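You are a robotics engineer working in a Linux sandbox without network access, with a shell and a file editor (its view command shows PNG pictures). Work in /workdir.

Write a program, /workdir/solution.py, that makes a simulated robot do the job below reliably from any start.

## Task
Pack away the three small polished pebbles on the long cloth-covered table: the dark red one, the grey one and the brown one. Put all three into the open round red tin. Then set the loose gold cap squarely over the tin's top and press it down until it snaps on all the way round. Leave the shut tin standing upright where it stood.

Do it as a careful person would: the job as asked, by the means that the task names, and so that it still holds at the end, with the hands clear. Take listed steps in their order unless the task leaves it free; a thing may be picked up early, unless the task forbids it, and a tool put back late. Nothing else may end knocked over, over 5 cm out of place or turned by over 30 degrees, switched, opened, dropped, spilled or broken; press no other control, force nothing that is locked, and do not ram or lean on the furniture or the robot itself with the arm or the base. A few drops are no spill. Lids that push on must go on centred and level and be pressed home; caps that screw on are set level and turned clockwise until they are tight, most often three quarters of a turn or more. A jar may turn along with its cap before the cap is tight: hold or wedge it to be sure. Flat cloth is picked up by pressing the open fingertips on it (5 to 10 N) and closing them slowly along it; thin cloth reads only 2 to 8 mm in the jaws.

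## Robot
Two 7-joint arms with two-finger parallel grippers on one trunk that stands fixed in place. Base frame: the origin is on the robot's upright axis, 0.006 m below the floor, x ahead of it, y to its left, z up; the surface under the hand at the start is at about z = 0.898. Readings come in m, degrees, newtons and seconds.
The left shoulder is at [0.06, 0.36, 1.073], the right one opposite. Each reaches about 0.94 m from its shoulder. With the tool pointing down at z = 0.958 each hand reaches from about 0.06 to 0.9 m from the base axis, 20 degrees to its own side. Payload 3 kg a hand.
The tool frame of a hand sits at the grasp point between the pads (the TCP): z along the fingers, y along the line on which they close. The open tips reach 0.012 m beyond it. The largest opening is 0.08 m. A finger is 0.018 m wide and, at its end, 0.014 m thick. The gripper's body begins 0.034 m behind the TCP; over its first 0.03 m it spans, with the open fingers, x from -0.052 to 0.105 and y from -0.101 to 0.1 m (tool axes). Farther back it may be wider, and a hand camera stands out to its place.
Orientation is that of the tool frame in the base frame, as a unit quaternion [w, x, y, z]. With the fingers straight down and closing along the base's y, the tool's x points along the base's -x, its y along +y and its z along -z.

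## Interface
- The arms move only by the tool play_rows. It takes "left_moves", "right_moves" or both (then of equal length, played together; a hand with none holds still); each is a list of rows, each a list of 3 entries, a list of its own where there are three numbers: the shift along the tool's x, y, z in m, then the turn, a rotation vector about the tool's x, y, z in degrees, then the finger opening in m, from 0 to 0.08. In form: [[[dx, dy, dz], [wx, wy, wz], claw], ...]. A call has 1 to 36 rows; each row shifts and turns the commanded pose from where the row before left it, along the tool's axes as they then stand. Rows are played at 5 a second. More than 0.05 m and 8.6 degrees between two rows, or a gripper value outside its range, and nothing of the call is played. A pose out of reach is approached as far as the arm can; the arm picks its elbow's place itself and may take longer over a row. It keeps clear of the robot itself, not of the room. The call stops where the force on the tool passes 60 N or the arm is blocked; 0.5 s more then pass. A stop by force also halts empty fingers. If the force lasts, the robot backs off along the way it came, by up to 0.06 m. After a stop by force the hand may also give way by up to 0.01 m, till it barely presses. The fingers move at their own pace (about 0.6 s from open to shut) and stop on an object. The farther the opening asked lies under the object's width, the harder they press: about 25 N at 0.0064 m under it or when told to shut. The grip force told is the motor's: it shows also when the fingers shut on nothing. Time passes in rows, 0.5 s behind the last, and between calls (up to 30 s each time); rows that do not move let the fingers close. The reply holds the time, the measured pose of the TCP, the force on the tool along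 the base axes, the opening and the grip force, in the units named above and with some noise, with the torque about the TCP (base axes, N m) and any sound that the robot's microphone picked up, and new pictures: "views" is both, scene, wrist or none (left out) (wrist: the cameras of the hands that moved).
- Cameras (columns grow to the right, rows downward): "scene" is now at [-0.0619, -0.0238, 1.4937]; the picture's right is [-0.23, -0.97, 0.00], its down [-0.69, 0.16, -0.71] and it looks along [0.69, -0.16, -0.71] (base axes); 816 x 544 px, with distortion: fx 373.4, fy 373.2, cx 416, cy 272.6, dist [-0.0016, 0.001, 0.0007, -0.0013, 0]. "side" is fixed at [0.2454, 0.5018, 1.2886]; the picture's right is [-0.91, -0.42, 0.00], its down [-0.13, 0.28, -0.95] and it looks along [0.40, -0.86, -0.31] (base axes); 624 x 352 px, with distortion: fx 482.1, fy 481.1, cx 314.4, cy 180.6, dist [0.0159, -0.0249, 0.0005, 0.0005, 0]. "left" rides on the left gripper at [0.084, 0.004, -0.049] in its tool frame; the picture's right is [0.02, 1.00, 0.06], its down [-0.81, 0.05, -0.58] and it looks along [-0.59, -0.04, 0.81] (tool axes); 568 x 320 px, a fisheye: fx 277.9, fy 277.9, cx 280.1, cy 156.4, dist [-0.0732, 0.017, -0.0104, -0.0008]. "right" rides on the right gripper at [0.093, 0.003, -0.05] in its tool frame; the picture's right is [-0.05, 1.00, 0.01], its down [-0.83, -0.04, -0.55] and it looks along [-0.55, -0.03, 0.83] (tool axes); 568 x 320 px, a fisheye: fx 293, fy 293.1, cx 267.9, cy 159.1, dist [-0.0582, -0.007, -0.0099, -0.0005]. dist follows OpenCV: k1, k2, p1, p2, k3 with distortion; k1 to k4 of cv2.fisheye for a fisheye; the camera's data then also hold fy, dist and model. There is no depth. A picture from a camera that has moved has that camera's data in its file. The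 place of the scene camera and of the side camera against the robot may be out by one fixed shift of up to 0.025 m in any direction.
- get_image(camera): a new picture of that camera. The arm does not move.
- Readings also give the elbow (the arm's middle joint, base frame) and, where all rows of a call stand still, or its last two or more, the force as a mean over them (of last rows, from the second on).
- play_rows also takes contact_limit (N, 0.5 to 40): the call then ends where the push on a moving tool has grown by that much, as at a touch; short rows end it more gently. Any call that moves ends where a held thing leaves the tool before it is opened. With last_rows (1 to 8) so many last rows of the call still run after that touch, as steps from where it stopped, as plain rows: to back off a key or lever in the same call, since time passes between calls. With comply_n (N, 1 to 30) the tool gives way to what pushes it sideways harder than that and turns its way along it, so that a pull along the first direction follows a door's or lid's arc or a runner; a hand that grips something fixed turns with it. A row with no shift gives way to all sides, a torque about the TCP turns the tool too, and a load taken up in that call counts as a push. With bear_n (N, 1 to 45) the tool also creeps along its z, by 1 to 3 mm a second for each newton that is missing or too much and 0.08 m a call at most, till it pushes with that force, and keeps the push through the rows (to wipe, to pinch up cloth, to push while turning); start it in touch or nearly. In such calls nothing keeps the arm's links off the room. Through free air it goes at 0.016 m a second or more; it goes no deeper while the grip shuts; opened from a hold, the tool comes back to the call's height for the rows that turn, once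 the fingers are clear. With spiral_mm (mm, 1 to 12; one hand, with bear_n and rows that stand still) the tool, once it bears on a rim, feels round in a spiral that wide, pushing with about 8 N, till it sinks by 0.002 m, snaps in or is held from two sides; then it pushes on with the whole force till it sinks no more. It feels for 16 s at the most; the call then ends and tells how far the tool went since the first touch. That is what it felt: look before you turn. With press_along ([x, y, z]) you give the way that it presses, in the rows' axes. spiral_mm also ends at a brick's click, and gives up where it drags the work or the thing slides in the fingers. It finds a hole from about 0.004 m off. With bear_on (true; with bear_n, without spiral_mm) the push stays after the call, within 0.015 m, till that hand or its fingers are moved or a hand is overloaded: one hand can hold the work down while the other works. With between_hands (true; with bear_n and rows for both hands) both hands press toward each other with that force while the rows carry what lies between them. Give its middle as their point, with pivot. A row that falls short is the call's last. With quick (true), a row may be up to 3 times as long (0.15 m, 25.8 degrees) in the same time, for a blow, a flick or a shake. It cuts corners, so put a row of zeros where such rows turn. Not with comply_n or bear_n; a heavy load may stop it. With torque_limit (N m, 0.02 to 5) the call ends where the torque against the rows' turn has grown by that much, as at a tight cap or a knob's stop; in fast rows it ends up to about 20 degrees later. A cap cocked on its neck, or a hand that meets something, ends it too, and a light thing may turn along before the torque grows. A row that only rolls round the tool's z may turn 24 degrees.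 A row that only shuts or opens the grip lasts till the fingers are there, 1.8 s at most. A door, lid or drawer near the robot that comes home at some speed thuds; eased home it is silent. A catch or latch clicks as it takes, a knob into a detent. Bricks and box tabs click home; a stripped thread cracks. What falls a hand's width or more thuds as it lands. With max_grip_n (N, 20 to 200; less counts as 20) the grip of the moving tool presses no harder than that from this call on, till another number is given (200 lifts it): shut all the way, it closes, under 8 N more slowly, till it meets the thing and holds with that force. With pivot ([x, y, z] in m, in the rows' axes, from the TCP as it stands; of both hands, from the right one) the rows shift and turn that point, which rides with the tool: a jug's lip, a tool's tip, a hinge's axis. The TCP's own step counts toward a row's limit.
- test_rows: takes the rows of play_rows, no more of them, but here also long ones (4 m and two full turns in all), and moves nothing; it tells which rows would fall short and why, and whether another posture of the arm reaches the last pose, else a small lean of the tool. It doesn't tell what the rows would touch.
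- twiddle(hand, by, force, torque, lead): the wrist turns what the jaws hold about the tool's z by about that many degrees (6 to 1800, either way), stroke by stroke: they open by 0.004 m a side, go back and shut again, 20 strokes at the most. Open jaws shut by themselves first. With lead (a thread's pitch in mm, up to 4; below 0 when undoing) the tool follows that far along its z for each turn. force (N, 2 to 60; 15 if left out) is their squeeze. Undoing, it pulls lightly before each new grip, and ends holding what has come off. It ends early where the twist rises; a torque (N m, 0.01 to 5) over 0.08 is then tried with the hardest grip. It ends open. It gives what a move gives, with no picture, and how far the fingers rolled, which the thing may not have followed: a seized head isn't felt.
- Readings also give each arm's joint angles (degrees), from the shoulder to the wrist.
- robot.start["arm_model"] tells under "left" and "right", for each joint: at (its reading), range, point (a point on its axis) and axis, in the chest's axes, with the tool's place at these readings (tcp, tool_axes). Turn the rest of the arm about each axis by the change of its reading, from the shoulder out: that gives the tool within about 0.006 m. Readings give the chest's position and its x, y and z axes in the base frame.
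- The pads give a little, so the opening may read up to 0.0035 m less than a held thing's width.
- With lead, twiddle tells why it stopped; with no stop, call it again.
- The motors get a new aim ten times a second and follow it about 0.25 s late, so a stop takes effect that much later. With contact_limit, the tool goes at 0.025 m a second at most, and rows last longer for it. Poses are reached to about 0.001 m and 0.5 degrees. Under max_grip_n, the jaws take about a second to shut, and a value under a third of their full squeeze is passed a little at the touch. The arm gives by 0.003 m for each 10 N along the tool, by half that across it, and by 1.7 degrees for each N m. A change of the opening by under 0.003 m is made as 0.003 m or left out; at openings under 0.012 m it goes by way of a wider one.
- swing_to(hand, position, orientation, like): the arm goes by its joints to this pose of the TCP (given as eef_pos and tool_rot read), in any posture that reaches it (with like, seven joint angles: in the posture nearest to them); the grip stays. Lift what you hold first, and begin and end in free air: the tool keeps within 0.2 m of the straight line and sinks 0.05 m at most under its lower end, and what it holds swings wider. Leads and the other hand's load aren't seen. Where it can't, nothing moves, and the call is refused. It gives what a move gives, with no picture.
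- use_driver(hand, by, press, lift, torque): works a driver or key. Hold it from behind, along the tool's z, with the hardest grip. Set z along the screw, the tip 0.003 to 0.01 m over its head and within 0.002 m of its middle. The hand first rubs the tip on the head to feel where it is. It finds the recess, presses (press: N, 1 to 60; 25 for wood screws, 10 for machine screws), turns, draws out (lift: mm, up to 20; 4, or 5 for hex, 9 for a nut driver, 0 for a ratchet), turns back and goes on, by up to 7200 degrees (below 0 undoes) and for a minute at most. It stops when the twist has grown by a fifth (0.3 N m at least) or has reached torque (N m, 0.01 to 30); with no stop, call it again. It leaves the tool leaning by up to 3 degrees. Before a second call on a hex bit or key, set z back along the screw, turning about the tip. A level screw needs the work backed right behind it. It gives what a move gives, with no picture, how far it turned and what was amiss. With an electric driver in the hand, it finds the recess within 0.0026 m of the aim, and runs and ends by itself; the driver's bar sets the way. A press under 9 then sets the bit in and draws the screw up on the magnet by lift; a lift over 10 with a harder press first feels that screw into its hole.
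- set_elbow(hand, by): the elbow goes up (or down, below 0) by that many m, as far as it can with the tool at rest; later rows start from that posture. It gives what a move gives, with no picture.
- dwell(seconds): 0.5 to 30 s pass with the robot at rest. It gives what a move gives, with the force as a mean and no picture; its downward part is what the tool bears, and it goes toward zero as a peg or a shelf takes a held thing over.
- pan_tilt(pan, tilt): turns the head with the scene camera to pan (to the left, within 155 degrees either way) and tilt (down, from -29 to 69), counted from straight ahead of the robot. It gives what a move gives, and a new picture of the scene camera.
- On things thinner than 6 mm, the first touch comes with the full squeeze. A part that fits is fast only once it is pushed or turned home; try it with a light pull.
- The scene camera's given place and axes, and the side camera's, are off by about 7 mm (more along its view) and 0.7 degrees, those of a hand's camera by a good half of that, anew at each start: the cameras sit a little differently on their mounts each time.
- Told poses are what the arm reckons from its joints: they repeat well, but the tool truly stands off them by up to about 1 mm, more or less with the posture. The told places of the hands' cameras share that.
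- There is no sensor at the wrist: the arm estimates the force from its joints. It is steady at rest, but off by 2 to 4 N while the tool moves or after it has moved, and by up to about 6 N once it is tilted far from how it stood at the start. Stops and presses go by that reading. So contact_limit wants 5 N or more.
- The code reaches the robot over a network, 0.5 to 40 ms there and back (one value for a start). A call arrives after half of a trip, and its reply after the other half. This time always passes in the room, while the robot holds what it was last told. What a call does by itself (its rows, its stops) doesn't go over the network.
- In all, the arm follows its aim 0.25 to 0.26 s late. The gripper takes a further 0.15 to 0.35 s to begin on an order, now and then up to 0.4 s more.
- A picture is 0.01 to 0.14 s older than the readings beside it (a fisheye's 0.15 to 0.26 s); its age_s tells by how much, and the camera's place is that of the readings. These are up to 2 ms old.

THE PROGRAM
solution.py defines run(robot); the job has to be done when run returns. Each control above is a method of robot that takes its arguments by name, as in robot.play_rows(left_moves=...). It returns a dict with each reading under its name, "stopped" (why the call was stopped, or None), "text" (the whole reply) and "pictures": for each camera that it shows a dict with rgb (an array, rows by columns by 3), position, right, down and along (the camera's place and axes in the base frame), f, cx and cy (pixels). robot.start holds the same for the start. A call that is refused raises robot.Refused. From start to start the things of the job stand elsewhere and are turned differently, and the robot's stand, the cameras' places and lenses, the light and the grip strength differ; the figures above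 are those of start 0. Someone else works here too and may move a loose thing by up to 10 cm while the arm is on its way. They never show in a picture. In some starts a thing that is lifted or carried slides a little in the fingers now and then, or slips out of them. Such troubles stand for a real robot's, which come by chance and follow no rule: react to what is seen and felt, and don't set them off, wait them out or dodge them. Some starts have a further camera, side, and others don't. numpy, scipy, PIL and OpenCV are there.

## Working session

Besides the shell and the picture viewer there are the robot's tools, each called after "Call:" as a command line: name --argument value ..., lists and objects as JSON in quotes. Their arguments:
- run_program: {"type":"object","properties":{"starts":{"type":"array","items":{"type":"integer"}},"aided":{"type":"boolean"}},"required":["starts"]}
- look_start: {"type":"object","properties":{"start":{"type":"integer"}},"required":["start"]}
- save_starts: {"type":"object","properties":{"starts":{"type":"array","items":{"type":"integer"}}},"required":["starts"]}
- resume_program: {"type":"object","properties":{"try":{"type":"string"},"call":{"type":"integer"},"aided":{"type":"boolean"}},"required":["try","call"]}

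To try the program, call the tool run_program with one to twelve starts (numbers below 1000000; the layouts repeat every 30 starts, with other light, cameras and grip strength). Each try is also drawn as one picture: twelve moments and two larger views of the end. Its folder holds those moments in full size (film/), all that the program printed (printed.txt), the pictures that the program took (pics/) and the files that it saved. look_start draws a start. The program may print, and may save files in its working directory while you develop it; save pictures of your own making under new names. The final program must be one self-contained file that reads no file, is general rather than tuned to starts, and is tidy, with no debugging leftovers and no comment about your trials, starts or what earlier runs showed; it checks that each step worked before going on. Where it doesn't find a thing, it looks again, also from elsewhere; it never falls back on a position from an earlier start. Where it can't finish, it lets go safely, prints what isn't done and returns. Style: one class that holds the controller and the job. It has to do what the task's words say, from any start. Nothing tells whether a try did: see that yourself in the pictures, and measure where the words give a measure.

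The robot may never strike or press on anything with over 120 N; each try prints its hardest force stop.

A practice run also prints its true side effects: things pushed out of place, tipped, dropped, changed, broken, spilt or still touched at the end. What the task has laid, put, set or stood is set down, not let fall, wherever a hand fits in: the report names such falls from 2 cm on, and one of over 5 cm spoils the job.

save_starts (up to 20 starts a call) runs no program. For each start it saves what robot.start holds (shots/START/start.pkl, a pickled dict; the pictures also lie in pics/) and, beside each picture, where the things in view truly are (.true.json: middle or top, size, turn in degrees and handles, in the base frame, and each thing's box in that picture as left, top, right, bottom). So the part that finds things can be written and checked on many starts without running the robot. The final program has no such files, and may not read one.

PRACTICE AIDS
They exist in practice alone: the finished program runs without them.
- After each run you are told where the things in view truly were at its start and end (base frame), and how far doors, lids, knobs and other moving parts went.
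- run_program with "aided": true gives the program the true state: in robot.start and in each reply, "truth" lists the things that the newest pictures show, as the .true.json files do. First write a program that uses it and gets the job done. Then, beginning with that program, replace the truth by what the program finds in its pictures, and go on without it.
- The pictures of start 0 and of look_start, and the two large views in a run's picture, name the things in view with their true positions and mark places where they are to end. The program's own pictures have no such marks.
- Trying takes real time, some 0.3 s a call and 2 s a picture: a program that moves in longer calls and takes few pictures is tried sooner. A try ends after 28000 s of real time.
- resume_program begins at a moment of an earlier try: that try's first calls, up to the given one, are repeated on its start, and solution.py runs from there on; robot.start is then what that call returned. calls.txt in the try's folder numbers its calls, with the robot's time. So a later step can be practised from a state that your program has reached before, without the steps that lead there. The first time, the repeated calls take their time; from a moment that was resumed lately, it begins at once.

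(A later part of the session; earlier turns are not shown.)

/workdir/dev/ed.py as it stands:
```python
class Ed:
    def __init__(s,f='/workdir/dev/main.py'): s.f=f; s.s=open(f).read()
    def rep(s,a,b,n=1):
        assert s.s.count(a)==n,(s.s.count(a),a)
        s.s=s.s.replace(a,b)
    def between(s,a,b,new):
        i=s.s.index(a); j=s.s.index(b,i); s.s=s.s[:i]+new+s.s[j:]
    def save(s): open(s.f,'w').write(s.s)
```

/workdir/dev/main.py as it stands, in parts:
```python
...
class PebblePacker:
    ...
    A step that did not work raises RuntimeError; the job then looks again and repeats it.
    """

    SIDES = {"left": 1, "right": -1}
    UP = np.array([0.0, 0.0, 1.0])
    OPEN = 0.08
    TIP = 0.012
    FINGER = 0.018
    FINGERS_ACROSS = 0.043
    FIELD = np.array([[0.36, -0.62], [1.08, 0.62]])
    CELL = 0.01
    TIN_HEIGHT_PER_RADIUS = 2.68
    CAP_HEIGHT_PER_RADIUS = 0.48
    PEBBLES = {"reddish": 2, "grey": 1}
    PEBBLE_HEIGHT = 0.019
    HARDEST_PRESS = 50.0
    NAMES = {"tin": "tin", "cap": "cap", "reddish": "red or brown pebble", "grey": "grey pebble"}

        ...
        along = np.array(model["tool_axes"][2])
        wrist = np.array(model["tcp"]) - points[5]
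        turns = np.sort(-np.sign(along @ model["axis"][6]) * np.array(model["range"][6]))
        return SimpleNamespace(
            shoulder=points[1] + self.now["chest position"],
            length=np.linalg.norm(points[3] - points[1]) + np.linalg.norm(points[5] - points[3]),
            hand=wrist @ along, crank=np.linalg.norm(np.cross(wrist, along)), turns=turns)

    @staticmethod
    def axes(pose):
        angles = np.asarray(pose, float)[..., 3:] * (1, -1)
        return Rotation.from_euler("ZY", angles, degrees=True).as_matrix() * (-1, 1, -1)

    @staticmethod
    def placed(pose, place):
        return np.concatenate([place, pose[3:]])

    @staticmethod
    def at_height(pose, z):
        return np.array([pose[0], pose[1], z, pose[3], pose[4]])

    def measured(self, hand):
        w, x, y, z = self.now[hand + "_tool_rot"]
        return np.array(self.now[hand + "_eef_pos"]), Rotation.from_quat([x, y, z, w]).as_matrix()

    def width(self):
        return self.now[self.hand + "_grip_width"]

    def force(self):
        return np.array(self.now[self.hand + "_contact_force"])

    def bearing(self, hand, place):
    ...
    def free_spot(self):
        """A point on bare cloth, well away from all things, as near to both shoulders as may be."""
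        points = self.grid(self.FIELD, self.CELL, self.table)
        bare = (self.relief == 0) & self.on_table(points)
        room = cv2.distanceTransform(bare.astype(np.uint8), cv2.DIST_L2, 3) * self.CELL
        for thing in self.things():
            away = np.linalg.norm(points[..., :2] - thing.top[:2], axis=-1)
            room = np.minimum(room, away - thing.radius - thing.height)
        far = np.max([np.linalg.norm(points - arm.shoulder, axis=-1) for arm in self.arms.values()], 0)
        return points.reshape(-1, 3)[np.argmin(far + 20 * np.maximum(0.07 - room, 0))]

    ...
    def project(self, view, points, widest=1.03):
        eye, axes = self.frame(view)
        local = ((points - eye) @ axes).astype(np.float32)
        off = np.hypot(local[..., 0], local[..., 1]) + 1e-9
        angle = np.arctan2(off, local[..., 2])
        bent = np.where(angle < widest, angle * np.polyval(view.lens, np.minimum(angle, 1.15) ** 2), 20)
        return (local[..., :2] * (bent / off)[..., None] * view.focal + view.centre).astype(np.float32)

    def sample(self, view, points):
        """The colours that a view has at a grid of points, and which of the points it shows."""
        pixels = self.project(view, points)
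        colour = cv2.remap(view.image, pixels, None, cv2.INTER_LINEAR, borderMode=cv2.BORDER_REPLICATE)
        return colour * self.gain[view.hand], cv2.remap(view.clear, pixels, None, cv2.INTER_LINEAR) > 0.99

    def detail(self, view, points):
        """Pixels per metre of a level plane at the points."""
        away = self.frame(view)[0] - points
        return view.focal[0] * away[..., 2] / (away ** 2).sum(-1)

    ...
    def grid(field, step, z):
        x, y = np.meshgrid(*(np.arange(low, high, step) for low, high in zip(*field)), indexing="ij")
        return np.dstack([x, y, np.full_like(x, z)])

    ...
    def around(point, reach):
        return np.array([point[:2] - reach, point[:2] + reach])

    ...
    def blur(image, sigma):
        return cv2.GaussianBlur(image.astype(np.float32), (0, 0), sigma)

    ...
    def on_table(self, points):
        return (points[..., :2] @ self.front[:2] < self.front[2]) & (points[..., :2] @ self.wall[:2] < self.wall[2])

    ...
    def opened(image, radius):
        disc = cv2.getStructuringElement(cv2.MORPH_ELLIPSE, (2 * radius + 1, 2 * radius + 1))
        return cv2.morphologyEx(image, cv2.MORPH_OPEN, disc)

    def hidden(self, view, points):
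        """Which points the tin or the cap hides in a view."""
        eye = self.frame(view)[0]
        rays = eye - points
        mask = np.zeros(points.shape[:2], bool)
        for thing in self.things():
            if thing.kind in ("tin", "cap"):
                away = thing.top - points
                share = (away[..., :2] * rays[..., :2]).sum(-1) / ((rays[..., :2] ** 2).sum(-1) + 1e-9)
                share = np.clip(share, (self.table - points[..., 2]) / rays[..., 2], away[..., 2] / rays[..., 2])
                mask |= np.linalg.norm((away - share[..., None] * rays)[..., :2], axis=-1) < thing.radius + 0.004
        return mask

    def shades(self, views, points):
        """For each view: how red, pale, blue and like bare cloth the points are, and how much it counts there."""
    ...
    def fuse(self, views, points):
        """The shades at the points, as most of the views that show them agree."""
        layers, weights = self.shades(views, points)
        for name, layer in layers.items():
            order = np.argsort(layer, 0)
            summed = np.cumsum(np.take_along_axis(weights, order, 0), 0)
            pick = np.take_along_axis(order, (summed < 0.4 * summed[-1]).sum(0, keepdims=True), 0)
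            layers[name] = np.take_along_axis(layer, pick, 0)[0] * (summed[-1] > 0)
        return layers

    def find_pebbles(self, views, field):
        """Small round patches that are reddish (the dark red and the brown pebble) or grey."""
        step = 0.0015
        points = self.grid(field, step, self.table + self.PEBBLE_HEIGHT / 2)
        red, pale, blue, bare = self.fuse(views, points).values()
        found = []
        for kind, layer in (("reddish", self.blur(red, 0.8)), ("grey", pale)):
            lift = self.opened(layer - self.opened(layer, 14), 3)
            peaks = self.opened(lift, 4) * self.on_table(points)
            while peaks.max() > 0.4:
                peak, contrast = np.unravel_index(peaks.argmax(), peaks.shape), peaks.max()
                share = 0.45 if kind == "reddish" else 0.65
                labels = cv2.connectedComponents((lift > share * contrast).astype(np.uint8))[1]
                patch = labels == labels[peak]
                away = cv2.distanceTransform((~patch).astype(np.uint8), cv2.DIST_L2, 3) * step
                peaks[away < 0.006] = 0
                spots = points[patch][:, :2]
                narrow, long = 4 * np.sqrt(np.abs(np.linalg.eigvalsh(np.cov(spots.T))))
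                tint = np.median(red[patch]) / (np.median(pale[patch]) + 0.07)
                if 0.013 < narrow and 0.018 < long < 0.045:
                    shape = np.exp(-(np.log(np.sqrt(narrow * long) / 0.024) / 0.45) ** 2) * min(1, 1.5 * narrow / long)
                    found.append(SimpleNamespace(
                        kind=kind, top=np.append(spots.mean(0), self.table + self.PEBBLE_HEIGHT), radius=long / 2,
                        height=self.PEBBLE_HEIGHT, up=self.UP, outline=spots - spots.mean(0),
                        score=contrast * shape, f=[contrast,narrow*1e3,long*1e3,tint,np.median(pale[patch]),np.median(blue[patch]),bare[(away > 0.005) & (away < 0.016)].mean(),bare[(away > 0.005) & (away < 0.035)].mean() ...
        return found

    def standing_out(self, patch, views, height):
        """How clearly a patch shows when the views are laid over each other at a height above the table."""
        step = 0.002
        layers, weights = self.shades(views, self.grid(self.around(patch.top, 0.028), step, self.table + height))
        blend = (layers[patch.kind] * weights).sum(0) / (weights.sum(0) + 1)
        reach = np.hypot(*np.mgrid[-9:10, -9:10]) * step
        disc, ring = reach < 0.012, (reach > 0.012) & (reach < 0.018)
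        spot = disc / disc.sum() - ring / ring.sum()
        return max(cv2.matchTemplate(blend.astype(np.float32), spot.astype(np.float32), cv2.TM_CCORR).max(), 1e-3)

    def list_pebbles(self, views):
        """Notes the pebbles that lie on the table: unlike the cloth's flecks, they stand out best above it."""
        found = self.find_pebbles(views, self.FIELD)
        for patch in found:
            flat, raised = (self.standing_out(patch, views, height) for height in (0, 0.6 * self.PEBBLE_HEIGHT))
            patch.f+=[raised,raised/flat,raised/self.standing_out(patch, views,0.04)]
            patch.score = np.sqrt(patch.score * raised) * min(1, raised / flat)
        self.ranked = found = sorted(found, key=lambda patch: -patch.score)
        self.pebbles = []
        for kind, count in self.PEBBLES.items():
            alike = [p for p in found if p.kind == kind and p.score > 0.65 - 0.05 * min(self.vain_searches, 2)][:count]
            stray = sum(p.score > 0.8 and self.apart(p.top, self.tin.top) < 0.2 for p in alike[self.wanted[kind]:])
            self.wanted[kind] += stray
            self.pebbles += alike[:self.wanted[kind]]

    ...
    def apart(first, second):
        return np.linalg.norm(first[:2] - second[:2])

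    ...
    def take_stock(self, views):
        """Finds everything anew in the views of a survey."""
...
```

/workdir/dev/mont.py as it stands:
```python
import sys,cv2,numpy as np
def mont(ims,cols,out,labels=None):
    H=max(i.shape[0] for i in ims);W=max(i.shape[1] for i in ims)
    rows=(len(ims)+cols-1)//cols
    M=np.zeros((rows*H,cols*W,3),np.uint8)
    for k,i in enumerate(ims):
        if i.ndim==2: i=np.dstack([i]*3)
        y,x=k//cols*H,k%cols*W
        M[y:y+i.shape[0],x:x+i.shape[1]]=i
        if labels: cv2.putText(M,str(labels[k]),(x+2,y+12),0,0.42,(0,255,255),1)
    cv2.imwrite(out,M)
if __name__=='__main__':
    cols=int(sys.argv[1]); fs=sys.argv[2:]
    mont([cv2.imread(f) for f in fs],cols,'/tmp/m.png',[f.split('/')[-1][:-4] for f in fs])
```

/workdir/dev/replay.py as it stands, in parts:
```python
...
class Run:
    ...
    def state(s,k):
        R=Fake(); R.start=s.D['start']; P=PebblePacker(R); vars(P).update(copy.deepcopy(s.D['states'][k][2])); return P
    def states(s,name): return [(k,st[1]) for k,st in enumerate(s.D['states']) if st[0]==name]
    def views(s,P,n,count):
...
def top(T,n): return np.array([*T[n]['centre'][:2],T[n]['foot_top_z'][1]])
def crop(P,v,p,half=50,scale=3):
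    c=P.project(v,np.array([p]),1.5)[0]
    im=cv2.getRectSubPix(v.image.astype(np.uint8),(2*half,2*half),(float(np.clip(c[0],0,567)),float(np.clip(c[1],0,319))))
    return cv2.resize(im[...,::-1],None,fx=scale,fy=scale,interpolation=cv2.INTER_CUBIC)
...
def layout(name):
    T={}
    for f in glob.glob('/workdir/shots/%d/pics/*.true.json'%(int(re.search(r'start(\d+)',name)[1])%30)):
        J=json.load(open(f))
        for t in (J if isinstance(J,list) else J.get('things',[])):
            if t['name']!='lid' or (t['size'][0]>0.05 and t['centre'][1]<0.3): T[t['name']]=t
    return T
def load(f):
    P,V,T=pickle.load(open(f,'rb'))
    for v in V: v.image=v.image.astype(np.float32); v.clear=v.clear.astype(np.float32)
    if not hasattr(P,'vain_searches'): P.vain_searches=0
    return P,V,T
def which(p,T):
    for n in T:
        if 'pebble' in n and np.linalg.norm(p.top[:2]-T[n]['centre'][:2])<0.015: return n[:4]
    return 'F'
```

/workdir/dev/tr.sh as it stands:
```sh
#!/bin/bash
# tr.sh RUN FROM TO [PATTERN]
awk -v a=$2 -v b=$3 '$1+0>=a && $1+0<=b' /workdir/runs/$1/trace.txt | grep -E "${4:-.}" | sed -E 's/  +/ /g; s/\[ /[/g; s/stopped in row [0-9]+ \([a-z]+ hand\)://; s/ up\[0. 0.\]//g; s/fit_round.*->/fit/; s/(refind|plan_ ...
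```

View /workdir/start0/pics/000_scene.png

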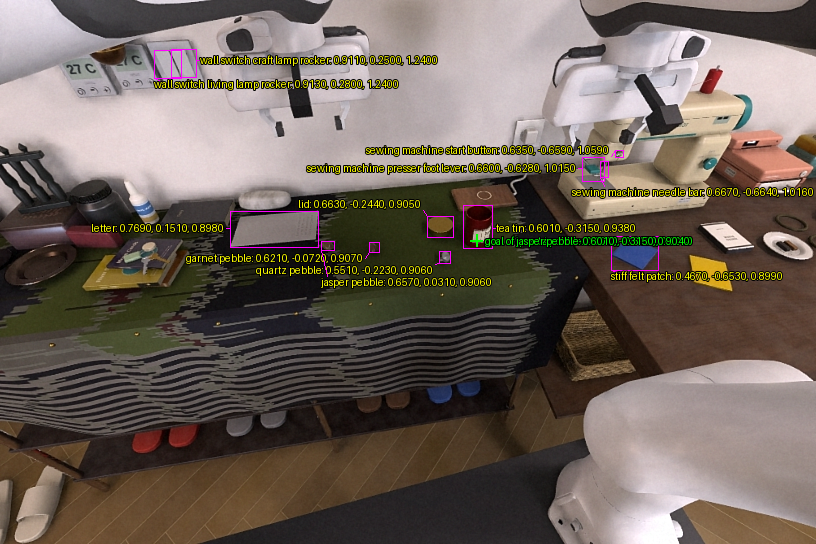

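```bash
cd /workdir && cat > /tmp/e.py <<'E'
from ed import Ed
e=Ed()
e.rep("    FINGERS_ACROSS = 0.043\n","")
e.between("    def find_pebbles(","    def standing_out(",'''    def find_pebbles(self, views, field):
        """Small round patches on bare cloth that are reddish (the dark red and the brown pebble) or grey."""
        step = 0.0015
        points = self.grid(field, step, self.table + self.PEBBLE_HEIGHT / 2)
        (red, pale, blue, bare), seen = self.fuse(views, points)
        seen &= self.on_table(points)
        found = []
        for kind, layer in (("reddish", self.blur(red, 0.8)), ("grey", pale)):
            lift = self.opened(layer - self.opened(layer, 14), 3)
            peaks = self.opened(lift, 4) * seen
            while peaks.max() > 0.4:
                peak, contrast = np.unravel_index(peaks.argmax(), peaks.shape), peaks.max()
                patch = self.patch_at(peak, lift > (0.45 if kind == "reddish" else 0.65) * contrast)
                away = self.depth(~patch) * step
                peaks[away < 0.006] = 0
                lift[away < 0.002] = 0
                spots = points[patch][:, :2]
                narrow, long = 4 * np.sqrt(np.abs(np.linalg.eigvalsh(np.cov(spots.T, bias=True))))
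                tinted = np.median(red[patch]) > 0.4 * (np.median(pale[patch]) + 0.07)
                coloured = tinted if kind == "reddish" else not tinted and np.median(blue[patch]) > 0.88
                if coloured and 0.013 < narrow and 0.018 < long < 0.045:
                    ring = (away > 0.005) & (away < 0.035) & seen
                    shape = np.exp(-(np.log(np.sqrt(narrow * long) / 0.024) / 0.45) ** 2) * min(1, 1.5 * narrow / long)
                    found.append(SimpleNamespace(
                        kind=kind, top=np.append(spots.mean(0), self.table + self.PEBBLE_HEIGHT), radius=long / 2,
                        height=self.PEBBLE_HEIGHT, up=self.UP, outline=spots - spots.mean(0),
                        score=contrast * shape, alone=bare[ring].sum() / (ring.sum() + 1)))
        return found

''')
e.rep('''    def hidden(self, view, points):''','''    @staticmethod
    def depth(mask):
        """For each cell of a mask, how many cells it lies inside."""
        return cv2.distanceTransform(mask.astype(np.uint8), cv2.DIST_L2, 5)

    def patch_at(self, cell, mask):
        """The piece of a mask that a cell belongs to, cut off from its neighbours where it has a waist."""
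        labels = cv2.connectedComponents(mask.astype(np.uint8))[1]
        piece = mask & (labels == labels[cell])
        piece[cell] = True
        depth = self.depth(piece)
        count, cores = cv2.connectedComponents((depth > 0.8 * depth.max()).astype(np.uint8))
        nearest = np.argmin([self.depth(cores != core) for core in range(1, count)], 0)
        return piece & (nearest == nearest[cell])

    def hidden(self, view, points):''')
e.rep('''        """The shades at the points, as most of the views that show them agree."""
        layers, weights = self.shades(views, points)
        for name, layer in layers.items():''','''        """The shades at the points, as most of the views that show them agree, and which points are shown."""
        layers, weights = self.shades(views, points)
        fused = []
        for layer in layers.values():''')
e.rep('''            layers[name] = np.take_along_axis(layer, pick, 0)[0] * (summed[-1] > 0)
        return layers
''','''            fused.append(np.take_along_axis(layer, pick, 0)[0] * weights.any(0))
        return fused, weights.any(0)
''')
e.rep("room = cv2.distanceTransform(bare.astype(np.uint8), cv2.DIST_L2, 3) * self.CELL","room = self.depth(bare) * self.CELL")
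e.rep("            patch.f+=[raised,raised/flat,raised/self.standing_out(patch, views,0.04)]\n","")
e.save()
E
./py /tmp/e.py
cat > /tmp/a.py <<'E'
from replay import *
A=[]
for f in sorted(glob.glob('/tmp/sv/*_[12].pkl')):
    P,V,T=load(f)
    if f.endswith('1.pkl'): P.take_stock(V)
    else: P.list_pebbles(V)
    got=[which(p,T)+p.kind[0] for p in P.ranked]
    if f.endswith('1.pkl') and not {'garnr','jaspr','quarg'}<=set(got): print('MISS',f,got)
    for p in P.ranked:
        w=which(p,T) if f.endswith('1.pkl') or '41' in f else 'F'
        err=min(np.linalg.norm(p.top[:2]-T[n]['centre'][:2]) for n in T if 'pebble' in n)
        p.f=[p.radius*2e3,p.alone,p.score,min(err*1e3,99)]
        A.append((f[8:-4],w,p))
print('long alone score err')
for kind,names in(('grey',['quar']),('reddish',['garn']),('reddish',['jasp']),('grey',['garn','jasp']),('reddish',['quar'])):
    F=np.array([p.f for _,w,p in A if p.kind==kind and w in names]); print(kind,names,len(F))
    if len(F): print(np.percentile(F,[0,10,50,100],axis=0))
for kind,c in(('grey',12),('reddish',8)):
    print(kind)
    for n,w,p in sorted([a for a in A if a[1]=='F' and a[2].kind==kind],key=lambda a:-a[2].score)[:c]: print(n[9:],p.top[:2],np.array(p.f))
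E
time ./py /tmp/a.py
```

```text
MISS /tmp/sv/011_start41_1.pkl ['Fr', 'jaspr', 'Fr', 'quarg', 'Fg', 'Fr', 'Fg', 'Fg', 'Fg', 'Fg', 'Fg', 'Fg', 'Fg', 'Fg', 'Fg']
long alone score err
grey ['quar'] 18
[[23.65  0.61  0.7   0.45]
 [26.13  0.82  0.76  0.8 ]
 [28.84  0.98  0.98  1.86]
 [34.89  1.    1.35  4.47]]
reddish ['garn'] 17
[[21.06  0.83  0.78  0.14]
 [22.59  0.95  0.9   1.06]
 [24.43  0.99  1.2   1.69]
 [28.3   1.    1.47  3.61]]
reddish ['jasp'] 19
[[22.63  0.54  0.45  0.39]
 [23.45  0.59  0.74  0.78]
 [26.31  0.94  0.91  1.8 ]
 [42.6   1.    1.19  5.24]]
grey ['garn', 'jasp'] 0
reddish ['quar'] 0
grey
45_1 [ 1.   -0.57] [27.02  0.    1.87 99.  ]
45_2 [ 0.98 -0.59] [26.15  0.    1.8  99.  ]
45_1 [ 0.97 -0.43] [31.9   0.    1.68 99.  ]
45_2 [ 0.94 -0.43] [34.2   0.    1.33 99.  ]
35_1 [0.92 0.53] [26.76  0.46  0.97 99.  ]
45_1 [ 0.95 -0.38] [18.03  0.    0.9  99.  ]
41_1 [ 1.01 -0.6 ] [26.87  0.    0.89 99.  ]
35_2 [ 0.9  -0.33] [28.86  0.47  0.88 99.  ]
35_1 [0.95 0.58] [31.38  0.66  0.85 99.  ]
43_1 [1.   0.56] [35.39  0.52  0.83 99.  ]
0_2 [0.89 0.49] [32.85  0.66  0.83 99.  ]
31_1 [0.68 0.47] [27.37  0.    0.83 99.  ]
reddish
43_2 [0.93 0.6 ] [30.72  0.51  1.57 99.  ]
41_1 [ 0.61 -0.11] [29.65  1.    1.39 21.3 ]
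2_2 [0.59 0.58] [33.75  0.16  1.17 99.  ]
43_1 [0.92 0.59] [24.77  0.43  1.17 99.  ]
41_1 [0.49 0.6 ] [32.14  0.21  1.11 99.  ]
45_2 [0.63 0.48] [37.22  0.2   1.03 99.  ]
4_2 [0.59 0.51] [32.97  0.26  0.94 99.  ]
0_2 [0.8  0.53] [44.49  0.5   0.94 99.  ]
real	2m57.127s
user	2m53.598s
sys	0m8.251s
```

```bash
cd /workdir && ls runs/011_start41; cat runs/011_start41/printed.txt | head -20; grep -n "take_stock" -A4 runs/011_start41/trace.txt | cut -c1-200 | head -30; python3 - <<'E'
import sys; sys.path.insert(0,'dev')
from replay import *
T=layout('start41')
for n,t in T.items():
    if 'pebble' in n or n in('lid','tea tin'): print(n,t['centre'])
E
```

```text
calls.txt
film
film.png
log.pkl
pics
printed.txt
solution.py
trace.txt
Setback: not all of the pebbles were found
Setback: the red or brown pebble is not to be seen under the hand
Setback: not all of the pebbles were found
Setback: not all of the pebbles were found
The three pebbles are in the tin and its cap has snapped on.
cpu 65 s, robot 601 s, 342 calls
36:  31   42.1  = take_stock [view,view,view,view] -> None 
37-<tin [ 0.5825 -0.2261  1.0589] r32.31 h86.3 up[0. 0.] 306 >
38-<cap [ 0.6949 -0.1329  0.9911] r33.96 h16.2 up[-0.032  0.007] 155 >
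39-r[ 0.607 -0.11 ]1.12 g[0.754 0.053]0.93 r[ 0.752 -0.223]0.40 g[0.516 0.101]0.35 g[0.658 0.389]0.33 g[0.601 0.13 ]0.28 g[ 0.682 -0.362]0.26
40-TRUE 
--
61:  36   64.5  = take_stock [view,view,view,view] -> None 
62-<tin [ 0.5829 -0.2262  1.0614] r32.32 h86.0 up[0. 0.] 310 >
63-<cap [ 0.6951 -0.1329  0.9938] r33.99 h16.3 up[-0.032  0.019] 147 >
64-r[ 0.607 -0.11 ]1.12 g[0.755 0.053]0.93 r[ 0.752 -0.223]0.43 g[0.516 0.1  ]0.35 g[0.659 0.389]0.31 g[0.601 0.13 ]0.28 g[ 0.682 -0.362]0.25
65-TRUE 
--
164: 108  185.1  = take_stock [view,view,view,view] -> None 
165-<tin [ 0.5829 -0.2257  1.0622] r32.09 h86.8 up[0. 0.] 325 >
166-<cap [ 0.6946 -0.1326  0.9941] r33.78 h16.2 up[-0.029  0.031] 160 >
167-g[ 0.974 -0.599]0.39 g[0.782 0.197]0.37 g[0.516 0.1  ]0.35 g[0.6   0.131]0.29 g[ 0.682 -0.361]0.28 g[ 0.643 -0.361]0.23 g[0.432 0.425]0.23
168-TRUE 
--
200: 132  230.0  = take_stock [view,view,view,view] -> None 
201-<tin [ 0.5831 -0.2269  1.0608] r32.79 h85.4 up[0. 0.] 287 >
202-<cap [ 0.6952 -0.133   0.9929] r34.02 h16.4 up[-0.029  0.018] 134 >
203-r[ 0.455 -0.033]1.27 g[0.78  0.197]0.38 g[0.514 0.1  ]0.33 g[0.654 0.382]0.32 g[0.6   0.134]0.29 g[ 0.641 -0.363]0.27 g[ 0.679 -0.36 ]0.26
204-TRUE 
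--
251: 164  288.0  = take_stock [view,view,view,view] -> None 
252-<tin [ 0.5829 -0.2263  1.0615] r32.09 h86.1 up[0. 0.] 303 >
253-<cap [ 0.6948 -0.133   0.9928] r33.98 h16.3 up[-0.032  0.032] 166 >
254-g[0.517 0.101]0.36 g[0.601 0.131]0.27 g[ 0.682 -0.361]0.25 g[0.667 0.497]0.25 g[ 0.643 -0.362]0.22 g[0.433 0.425]0.19 g[0.499 0.566]0.18
255-TRUE 
--
garnet pebble [0.602, -0.131, 0.985]
tea tin [0.583, -0.226, 1.018]
quartz pebble [0.75, 0.054, 0.984]
jasper pebble [0.456, -0.029, 0.985]
```

Call:
save_starts --starts '[41]'

```text
shots/41: start.pkl, pics/000_scene.true.json, pics/000_right.true.json, pics/000_left.true.json, pics/000_side.true.json
```

```bash
cd /workdir && python3 - <<'E'
import json,glob
for s in (11,41):
    T={}
    for f in glob.glob('shots/%d/pics/*.true.json'%s):
        J=json.load(open(f))
        for t in (J if isinstance(J,list) else J.get('things',[])):
            if 'pebble' in t['name'] or t['name'] in('tea tin','lid'): T[t['name']+str(t['centre'][1]>0.5)]=t['centre']
    print(s,T)
E
./py - <<'E'
from replay import *
r=Run('011_start41'); P=r.state(r.states('take_stock')[1][0])
V=r.views(P,31,14)
mont([crop(P,v,np.array([0.604,-0.12,0.985]),40,2) for v in V],7,'/tmp/m.png',['%d %s'%(v.n,v.hand) for v in V])
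E
```

```text
11 {'garnet pebbleFalse': [0.602, -0.131, 0.985], 'tea tinFalse': [0.583, -0.226, 1.018], 'quartz pebbleFalse': [0.75, 0.054, 0.984], 'jasper pebbleFalse': [0.456, -0.029, 0.985]}
41 {'garnet pebbleFalse': [0.609, -0.11, 0.985], 'tea tinFalse': [0.583, -0.226, 1.018], 'quartz pebbleFalse': [0.751, 0.053, 0.984], 'jasper pebbleFalse': [0.457, -0.031, 0.984]}
```

View /tmp/m.png

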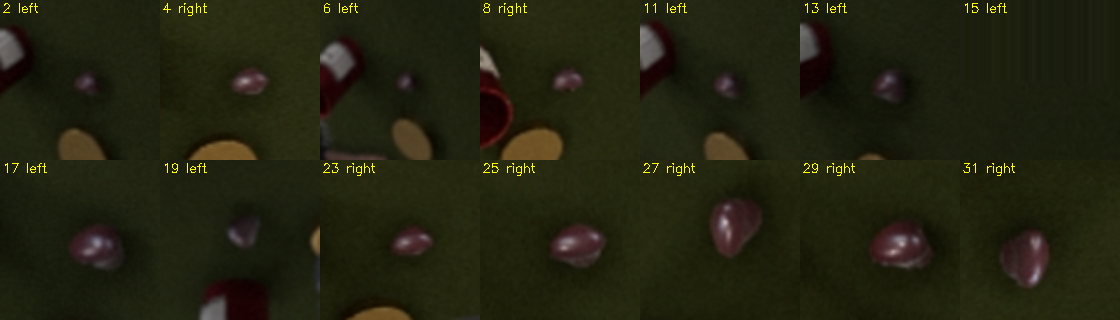

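```bash
cd /workdir && ./py - <<'E'
from ed import Ed
e=Ed()
e.rep("        seen &= self.on_table(points)\n","")
e.rep("peaks = self.opened(lift, 4) * seen","peaks = self.opened(lift, 4) * self.on_table(points)")
e.save()
E
./py - <<'E'
from replay import *
ims=[];lab=[]
for i in (1,2,3,4):
    P,V,T=load('/tmp/sv/011_start41_%d.pkl'%i)
    c=np.array([0.457,-0.031,P.table+0.0095])
    pts=P.grid(P.around(c,0.06),0.0015,c[2])
    (red,pale,blue,bare),seen=P.fuse(V,pts)
    ims.append(cv2.resize(np.dstack([bare*80,pale*100,red*120]).clip(0,255).astype(np.uint8)[::-1,::-1],(160,160))); lab.append('fused %d'%i)
    L,W=P.shades(V,pts); w=W[:,40,40]
    for k in np.argsort(-w)[:6]:
        col,s=P.sample(V[k],pts)
        ims.append(cv2.resize((col*s[...,None]*60).clip(0,255).astype(np.uint8)[::-1,::-1,::-1],(160,160))); lab.append('%d w%.2f'%(k,w[k]/w.sum()))
    print([(p.kind,p.top,p.radius,p.score,p.alone) for p in P.find_pebbles(V,P.around(c,0.08))])
mont(ims,7,'/tmp/m.png',lab)
E
```

```text
[('reddish', array([ 0.46, -0.03,  0.99]), np.float64(0.01386207988264293), np.float64(1.2981781122910323), np.float64(0.574648928307465))]
[('reddish', array([ 0.45, -0.03,  0.99]), np.float64(0.013321094436071806), np.float64(1.3331219589462), np.float64(0.5659116227255848))]
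[('reddish', array([ 0.45, -0.03,  0.99]), np.float64(0.012784532447055493), np.float64(1.4117598162004672), np.float64(0.5960165351371665))]
[('reddish', array([ 0.45, -0.03,  0.99]), np.float64(0.014059710669657536), np.float64(1.077614068886379), np.float64(0.556366289675301))]
```

View /tmp/m.png

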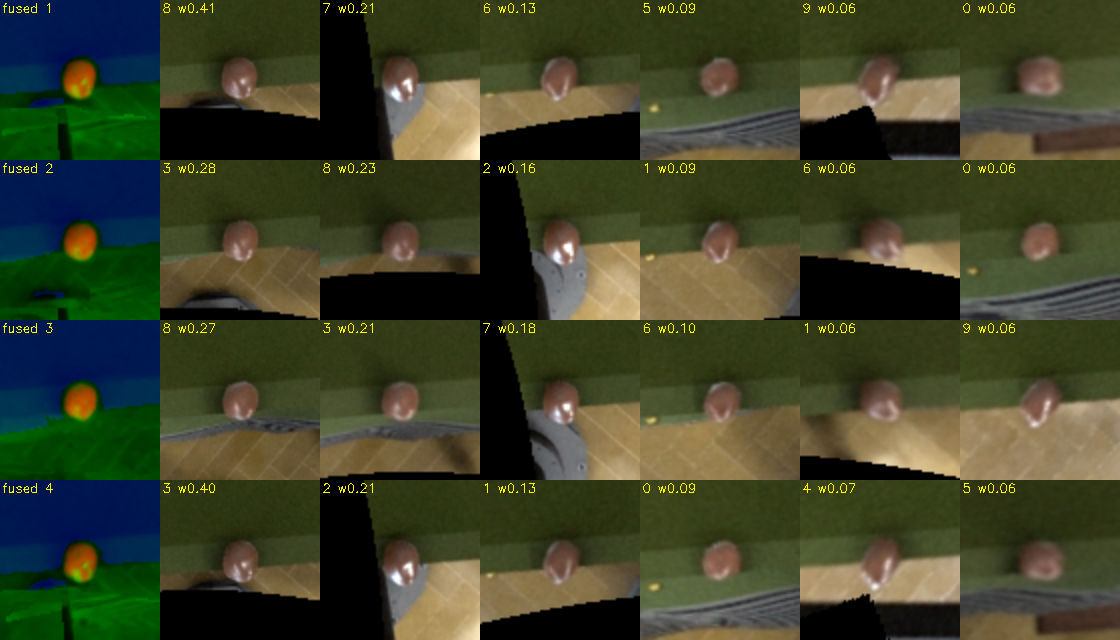

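```bash
cd /workdir && cat >> /tmp/a.py <<'E'
print('weak true')
for n,w,p in sorted([a for a in A if a[1]!='F'],key=lambda a:a[2].score)[:6]: print(n,w,p.top[:2],np.array(p.f))
E
sed -i 's/<0.015: return n/<0.024: return n/' dev/replay.py
./py - <<'E'
from ed import Ed
e=Ed()
e.rep("            patch.score = np.sqrt(patch.score * raised) * min(1, raised / flat)\n","            patch.score = np.sqrt(patch.score * raised) * min(1, raised / flat) * min(1, patch.alone / 0.55) ** 2\n")
e.save()
E
time ./py /tmp/a.py
```

```text
long alone score err
grey ['quar'] 18
[[23.65  0.61  0.7   0.45]
 [26.13  0.78  0.76  0.8 ]
 [28.84  0.97  0.98  1.86]
 [34.89  1.    1.35  4.47]]
reddish ['garn'] 18
[[21.06  0.83  0.78  0.14]
 [22.7   0.95  0.91  1.09]
 [24.71  0.99  1.2   1.81]
 [29.65  1.    1.47 21.3 ]]
reddish ['jasp'] 19
[[22.63  0.54  0.45  0.39]
 [23.45  0.57  0.74  0.78]
 [26.31  0.89  0.91  1.8 ]
 [42.6   1.    1.19  5.24]]
grey ['garn', 'jasp'] 0
reddish ['quar'] 0
grey
12_2 [0.88 0.17] [28.12  0.48  0.53 99.  ]
12_1 [0.89 0.17] [22.63  0.54  0.44 99.  ]
0_1 [ 0.79 -0.49] [30.9   0.58  0.43 99.  ]
41_2 [0.78 0.2 ] [23.11  0.58  0.41 99.  ]
39_2 [0.59 0.03] [27.03  0.82  0.41 62.81]
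43_2 [0.68 0.04] [25.1   0.91  0.41 56.38]
6_2 [0.68 0.15] [27.84  0.91  0.41 53.82]
46_2 [0.86 0.19] [27.88  0.51  0.41 58.28]
43_1 [0.68 0.04] [26.88  0.91  0.4  55.8 ]
43_2 [0.59 0.03] [28.88  0.83  0.4  98.91]
35_1 [0.92 0.53] [26.76  0.35  0.4  99.  ]
42_2 [ 0.91 -0.45] [32.29  0.53  0.4  99.  ]
reddish
43_2 [0.93 0.6 ] [30.72  0.51  1.35 99.  ]
42_2 [0.72 0.06] [39.25  0.84  0.87 99.  ]
0_2 [0.8  0.53] [44.49  0.5   0.77 99.  ]
43_1 [0.92 0.59] [24.77  0.43  0.72 99.  ]
42_1 [0.7  0.53] [33.07  0.41  0.36 99.  ]
33_1 [0.81 0.61] [26.89  0.39  0.34 99.  ]
38_1 [0.54 0.54] [29.39  0.4   0.28 99.  ]
35_1 [0.66 0.47] [40.45  0.45  0.28 99.  ]
weak true
010_start12_1 jasp [0.73 0.41] [42.6   0.59  0.45  3.08]
011_start40_1 jasp [0.62 0.14] [25.23  0.83  0.57  5.24]
011_start43_1 quar [ 0.63 -0.11] [29.89  1.    0.7   1.27]
011_start31_1 quar [ 0.45 -0.25] [32.45  0.84  0.75  0.86]
010_start7_1 quar [0.86 0.08] [28.81  0.97  0.77  2.08]
011_start33_1 garn [ 0.63 -0.18] [21.9   1.    0.78  1.69]
real	3m1.019s
user	2m58.341s
sys	0m7.833s
```

```bash
cd /workdir && cat > dev/showp.py <<'E'
from replay import *
def show(cases):
    ims=[];lab=[]
    for n,x,y in cases:
        P,V,T=load(glob.glob('/tmp/sv/*start%s.pkl'%n)[-1])
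        if n.endswith('_1'): P.take_stock(V)
        c=np.array([x,y,P.table+0.0095])
        pts=P.grid(P.around(c,0.06),0.0015,c[2])
        (red,pale,blue,bare),seen=P.fuse(V,pts)
        ims.append(cv2.resize(np.dstack([bare*80,pale*100,red*120]).clip(0,255).astype(np.uint8)[::-1,::-1],(160,160))); lab.append('fused %s'%n)
        L,W=P.shades(V,pts); w=W[:,40,40]
        for k in np.argsort(-w)[:6]:
            col,s=P.sample(V[k],pts)
            ims.append(cv2.resize((col*s[...,None]*60).clip(0,255).astype(np.uint8)[::-1,::-1,::-1],(160,160))); lab.append('%d w%.2f'%(k,w[k]/w.sum()))
        print(n,'wall',P.wall,'weight',np.sqrt(w.sum()),(w>0).sum(),[(p.kind,p.top,round(p.radius*2e3),round(p.score,2),round(p.alone,2),[round(float(P.standing_out(p,V,h)),2) for h in (0,0.0114)]) for p in P.find_pebbles(V,P.around(c,0.08)) if P.apart(p.top,c)<0.02])
    mont(ims,7,'/tmp/m.png',lab)
if __name__=='__main__':
    a=sys.argv[1:]; show([(a[i],float(a[i+1]),float(a[i+2])) for i in range(0,len(a),3)])
E
./py dev/showp.py 12_1 0.73 0.41 40_1 0.62 0.14 42_2 0.72 0.06 43_2 0.93 0.6 0_2 0.8 0.53
```

```text
12_1 wall [1.   0.   0.98] weight 571.6880917832256 5 [('reddish', array([0.73, 0.41, 1.04]), 43, np.float64(0.44), np.float64(0.59), [0.29, 0.46])]
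40_1 wall [0.99 0.15 0.9 ] weight 1853.8820746105919 9 [('reddish', array([0.62, 0.14, 0.99]), 25, np.float64(0.6), np.float64(0.83), [0.3, 0.54])]
42_2 wall [ 1.   -0.03  0.99] weight 711.664160101267 2 [('reddish', array([0.72, 0.06, 1.04]), 37, np.float64(0.8), np.float64(0.86), [0.77, 0.85])]
43_2 wall [ 1.   -0.06  0.96] weight 117.46958612079297 1 [('reddish', array([0.93, 0.6 , 1.03]), 29, np.float64(2.12), np.float64(0.48), [0.6, 1.19])]
0_2 wall [1.   0.01 0.88] weight 174.108596445064 1 [('reddish', array([0.8 , 0.53, 0.92]), 44, np.float64(0.78), np.float64(0.49), [0.93, 1.19])]
```

View /tmp/m.png

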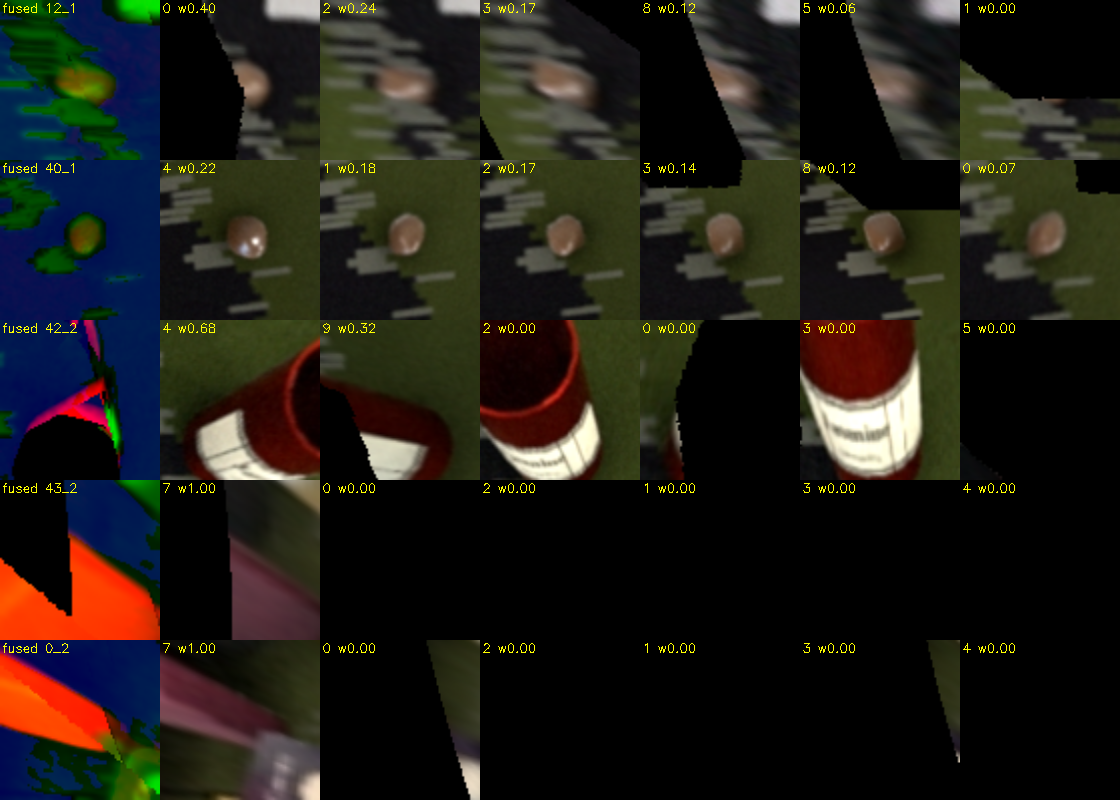

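```bash
cd /workdir && grep -E "refind|<tin|> pack|> survey" runs/011_start42/trace.txt | grep -vE "fit_round|best_pose" | sed -E 's/  +/ /g; s/refind.*->/refind/' | cut -c1-130 | head -30; cat runs/011_start42/printed.txt; ./py - <<'E'
from replay import *
for f in sorted(glob.glob('/tmp/sv/*_1.pkl')):
    P,V,T=load(f); out=[]
    for n in ('jasper pebble','garnet pebble','quartz pebble'):
        c=np.array([*T[n]['centre'][:2],P.table+0.0095])
        ps=[p for p in P.find_pebbles(V,P.around(c,0.08)) if P.apart(p.top,c)<0.024]
        c[:2]=ps[0].top[:2]
        pts=P.grid(P.around(c,0.005),0.001,c[2]); C=[]
        for v in V:
            col,s=P.sample(v,pts)
            if s.all() and P.detail(v,c)>250: C.append(col.reshape(-1,3))
        out.append(np.median(np.vstack(C),0))
    r,g,b=out[0]
    print(f[12:-4],*out,'%.2f'%((r-g)/(g-b)))
E
```

```text
 8 6.4 > survey 
<tin [0.6677 0.0681 1.1142] r35.31 h93.5 up[0. 0.] 356 >
<tin [0.6677 0.068 1.1141] r35.30 h93.8 up[0. 0.] 351 >
 36 63.4 > pack <grey [0.7589 0.2413 1.0393] r14.96 h19.0 up[0. 0.] 0.89>
 40 81.5 = refind True <grey [0.7584 0.2427 1.0393] r15.84 h19.0 up[0. 0.] 1.32> TRUE 
 44 88.7 = refind True <grey [0.7562 0.2425 1.0393] r15.49 h19.0 up[0. 0.] 1.18> TRUE 
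 53 102.9 = refind True <tin [0.6692 0.0687 1.1132] r35.07 h93.2 up[0. 0.] 72 > TRUE 
 60 111.7 > pack <reddish [ 0.5822 -0.2222 1.0393] r14.98 h19.0 up[0. 0.] 1.06>
 65 119.8 = refind True <reddish [ 0.5827 -0.2214 1.0393] r15.86 h19.0 up[0. 0.] 1.57> TRUE 
 69 127.0 = refind True <reddish [ 0.5821 -0.2223 1.0393] r17.50 h19.0 up[0. 0.] 1.35> TRUE 
 79 144.8 = refind True <tin [0.6652 0.0685 1.1126] r34.84 h92.6 up[0. 0.] 49 > TRUE 
 86 153.4 > pack <reddish [0.7273 0.4045 1.0393] r18.21 h19.0 up[0. 0.] 0.97>
 91 167.3 = refind True <reddish [0.7265 0.4054 1.0393] r15.45 h19.0 up[0. 0.] 1.86> TRUE 
 95 174.5 = refind True <reddish [0.7265 0.4079 1.0393] r17.18 h19.0 up[0. 0.] 1.84> TRUE 
 104 189.2 = refind True <tin [0.6679 0.0691 1.1135] r35.07 h93.2 up[0. 0.] 72 > TRUE 
 111 198.0 > survey 0.03
<tin [0.6874 0.0629 1.1141] r35.43 h93.8 up[0. 0.] 326 >
 139 247.6 = refind True <cap [ 0.7473 -0.1625 1.0382] r37.14 h17.7 up[ 0.014 -0.005] 55 > TRUE 
 143 254.4 = refind True <cap [ 0.7466 -0.1621 1.0376] r37.12 h17.7 up[-0.007 0.008] 43 > TRUE 
 153 270.4 = refind True <tin [0.6852 0.0631 1.114 ] r35.40 h93.7 up[0. 0.] 24 > TRUE 
 174 311.6 = refind True <cap [0.6886 0.0632 1.119 ] r37.09 h17.7 up[-0.005 -0.002] 62 > TRUE 
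 190 335.4 > survey 0.06
<tin [0.6403 0.0452 1.0951] r27.34 h74.8 up[0. 0.] 36 >
 219 388.7 = refind True <cap [0.6886 0.0637 1.1175] r37.30 h17.8 up[-0.002 0.003] 64 > TRUE 
 223 391.9 = refind True <cap [0.6888 0.0633 1.1169] r37.40 h17.9 up[-0.003 0.002] 62 > TRUE 
 234 406.4 = refind True <tin [0.6175 0.0448 1.0944] r27.09 h74.1 up[0. 0.] 23 > TRUE 
 236 407.6 = refind True <tin [0.5936 0.0445 1.0933] r26.67 h73.0 up[0. 0.] 29 > TRUE 
 238 408.8 = refind True <tin [0.5693 0.0446 1.0927] r26.46 h72.4 up[0. 0.] 26 > TRUE 
 240 410.0 = refind True <tin [0.5453 0.0458 1.0924] r26.36 h72.1 up[0. 0.] 26 > TRUE 
 245 418.2 > survey 0.0
Setback: the cap does not go over the tin's rim
Setback: the tin is no longer to be seen where it was
Setback: the tin is no longer to be seen where it was
The three pebbles are in the tin and its cap has snapped on.
cpu 61 s, robot 799 s, 500 calls
start0_1 [2.02 1.53 1.29] [1.4  0.9  0.89] [2.46 2.44 2.45] 2.05
start12_1 [2.18 1.68 1.35] [1.96 1.69 1.77] [2.81 2.85 2.95] 1.55
start2_1 [1.81 1.33 1.07] [1.11 0.78 0.76] [2.54 2.56 2.64] 1.88
start4_1 [2.67 2.14 1.84] [1.5  1.01 0.93] [2.56 2.59 2.65] 1.82
start6_1 [2.05 1.51 1.31] [1.43 0.92 0.97] [2.66 2.67 2.74] 2.61
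start7_1 [2.07 1.51 1.28] [1.94 1.57 1.66] [2.04 2.08 2.14] 2.53
start31_1 [2.19 1.68 1.43] [1.32 0.9  0.9 ] [2.45 2.44 2.46] 1.98
start33_1 [1.56 1.08 0.89] [1.87 1.49 1.56] [2.19 2.16 2.19] 2.45
start35_1 [2.28 1.74 1.53] [1.88 1.38 1.42] [2.   1.98 2.06] 2.55
start38_1 [1.97 1.52 1.31] [1.32 0.9  0.89] [1.98 1.97 2.  ] 2.13
start39_1 [2.21 1.68 1.48] [1.59 1.13 1.1 ] [2.25 2.23 2.29] 2.66
start40_1 [1.82 1.38 1.04] [1.58 1.07 1.02] [2.14 2.14 2.21] 1.34
start41_1 [1.98 1.4  1.15] [1.91 1.35 1.44] [2.36 2.36 2.39] 2.36
start42_1 [2.38 1.69 1.37] [1.86 1.49 1.61] [2.7  2.76 2.89] 2.09
start43_1 [1.8  1.3  1.12] [1.63 1.22 1.28] [1.9  1.9  1.93] 2.72
start45_1 [1.93 1.37 1.08] [1.86 1.33 1.4 ] [2.52 2.49 2.5 ] 1.89
start46_1 [2.04 1.55 1.26] [1.5  0.92 0.89] [2.4  2.39 2.39] 1.74
start49_1 [1.93 1.46 1.24] [1.32 0.85 0.85] [2.04 2.04 2.1 ] 2.08
```

```bash
cd /workdir && dev/tr.sh 011_start42 103 116 . 230; ./py - <<'E'
from replay import *
r=Run('011_start42'); P=r.state(r.states('take_stock')[2][0])
V=r.views(P,122,7)
ims=[]
for v in V[:6]:
    im=v.image.astype(np.uint8)[...,::-1].copy()
    a=np.linspace(0,6.28,40); ring=np.array([0.6679,0.0691,1.1135])+0.035*np.c_[np.cos(a),np.sin(a),0*a]
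    for p in P.project(v,ring): cv2.circle(im,(int(p[0]),int(p[1])),1,(0,255,0),-1)
    ims.append(im)
mont(ims,3,'/tmp/m.png',['%d %s'%(v.n,v.hand) for v in V])
E
```

```text
 104 189.2 = fit <tin [0.6679 0.0691 1.1135] r35.07 h93.2 72 > 
 104 189.2 = refind True <tin [0.6679 0.0691 1.1135] r35.07 h93.2 72 > TRUE 
 104 189.2 > travel [0.6679 0.0691 1.1266 72.2022 0. ]
 106 192.9 = move [0.6679 0.0691 1.1266 72.2022 0. ] 0.005 -> True at [0.6684 0.0686 1.1261] F[-0.8 0.9 -0.7] w0.0238 
 106 192.9 = creep [0.6679 0.0691 1.1266 72.2022 0. ] -> True at [0.6684 0.0686 1.1261] F[-0.8 0.9 -0.7] w0.0238 
 107 192.9 = fit <tin [0.6676 0.0695 1.1138] r35.10 h93.3 42 > 
 108 194.1 = grip 0.0318 -> None at [0.668 0.0686 1.1266] F[0.8 0.2 2.3] w0.0317 
 110 196.7 = grip 0 -> None at [0.6679 0.0685 1.1266] F[0.4 0.4 2.8] w0.0000 
 111 198.0 = move [0.6679 0.0691 1.1635 72.2022 -0. ] 0.02 -> True at [0.6675 0.0688 1.1621] F[-0.6 0.6 -0.7] w0.0000 
 111 198.0 < advance -> False 
 111 198.0 > advance 1
 111 198.0 > survey 0.03
 111 198.0 > park 
 112 200.1 = move [0.52 0.2 1.2403 72.2022 -0. ] 0.04 -> True at [0.5199 0.1993 1.2394] F[-0.2 0.4 -0.6] w0.0000 
 113 203.2 = move [0.38,0.34,1.3202987599162996,0] 0.04 -> True at [0.3797 0.3384 1.3202] F[1.6 -0.4 -0.7] w0.0000 
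 113 203.2 > park 
 114 204.8 = grip 0.08 -> None at [0.3798 0.3384 1.3202] F[1.6 -0.4 -0.8] 
 115 206.3 = move [0.43 0.24 1.3203 0. -12. ] 0.04 -> True at [0.4299 0.2378 1.3196] F[0. 0.3 -1. ] 
```

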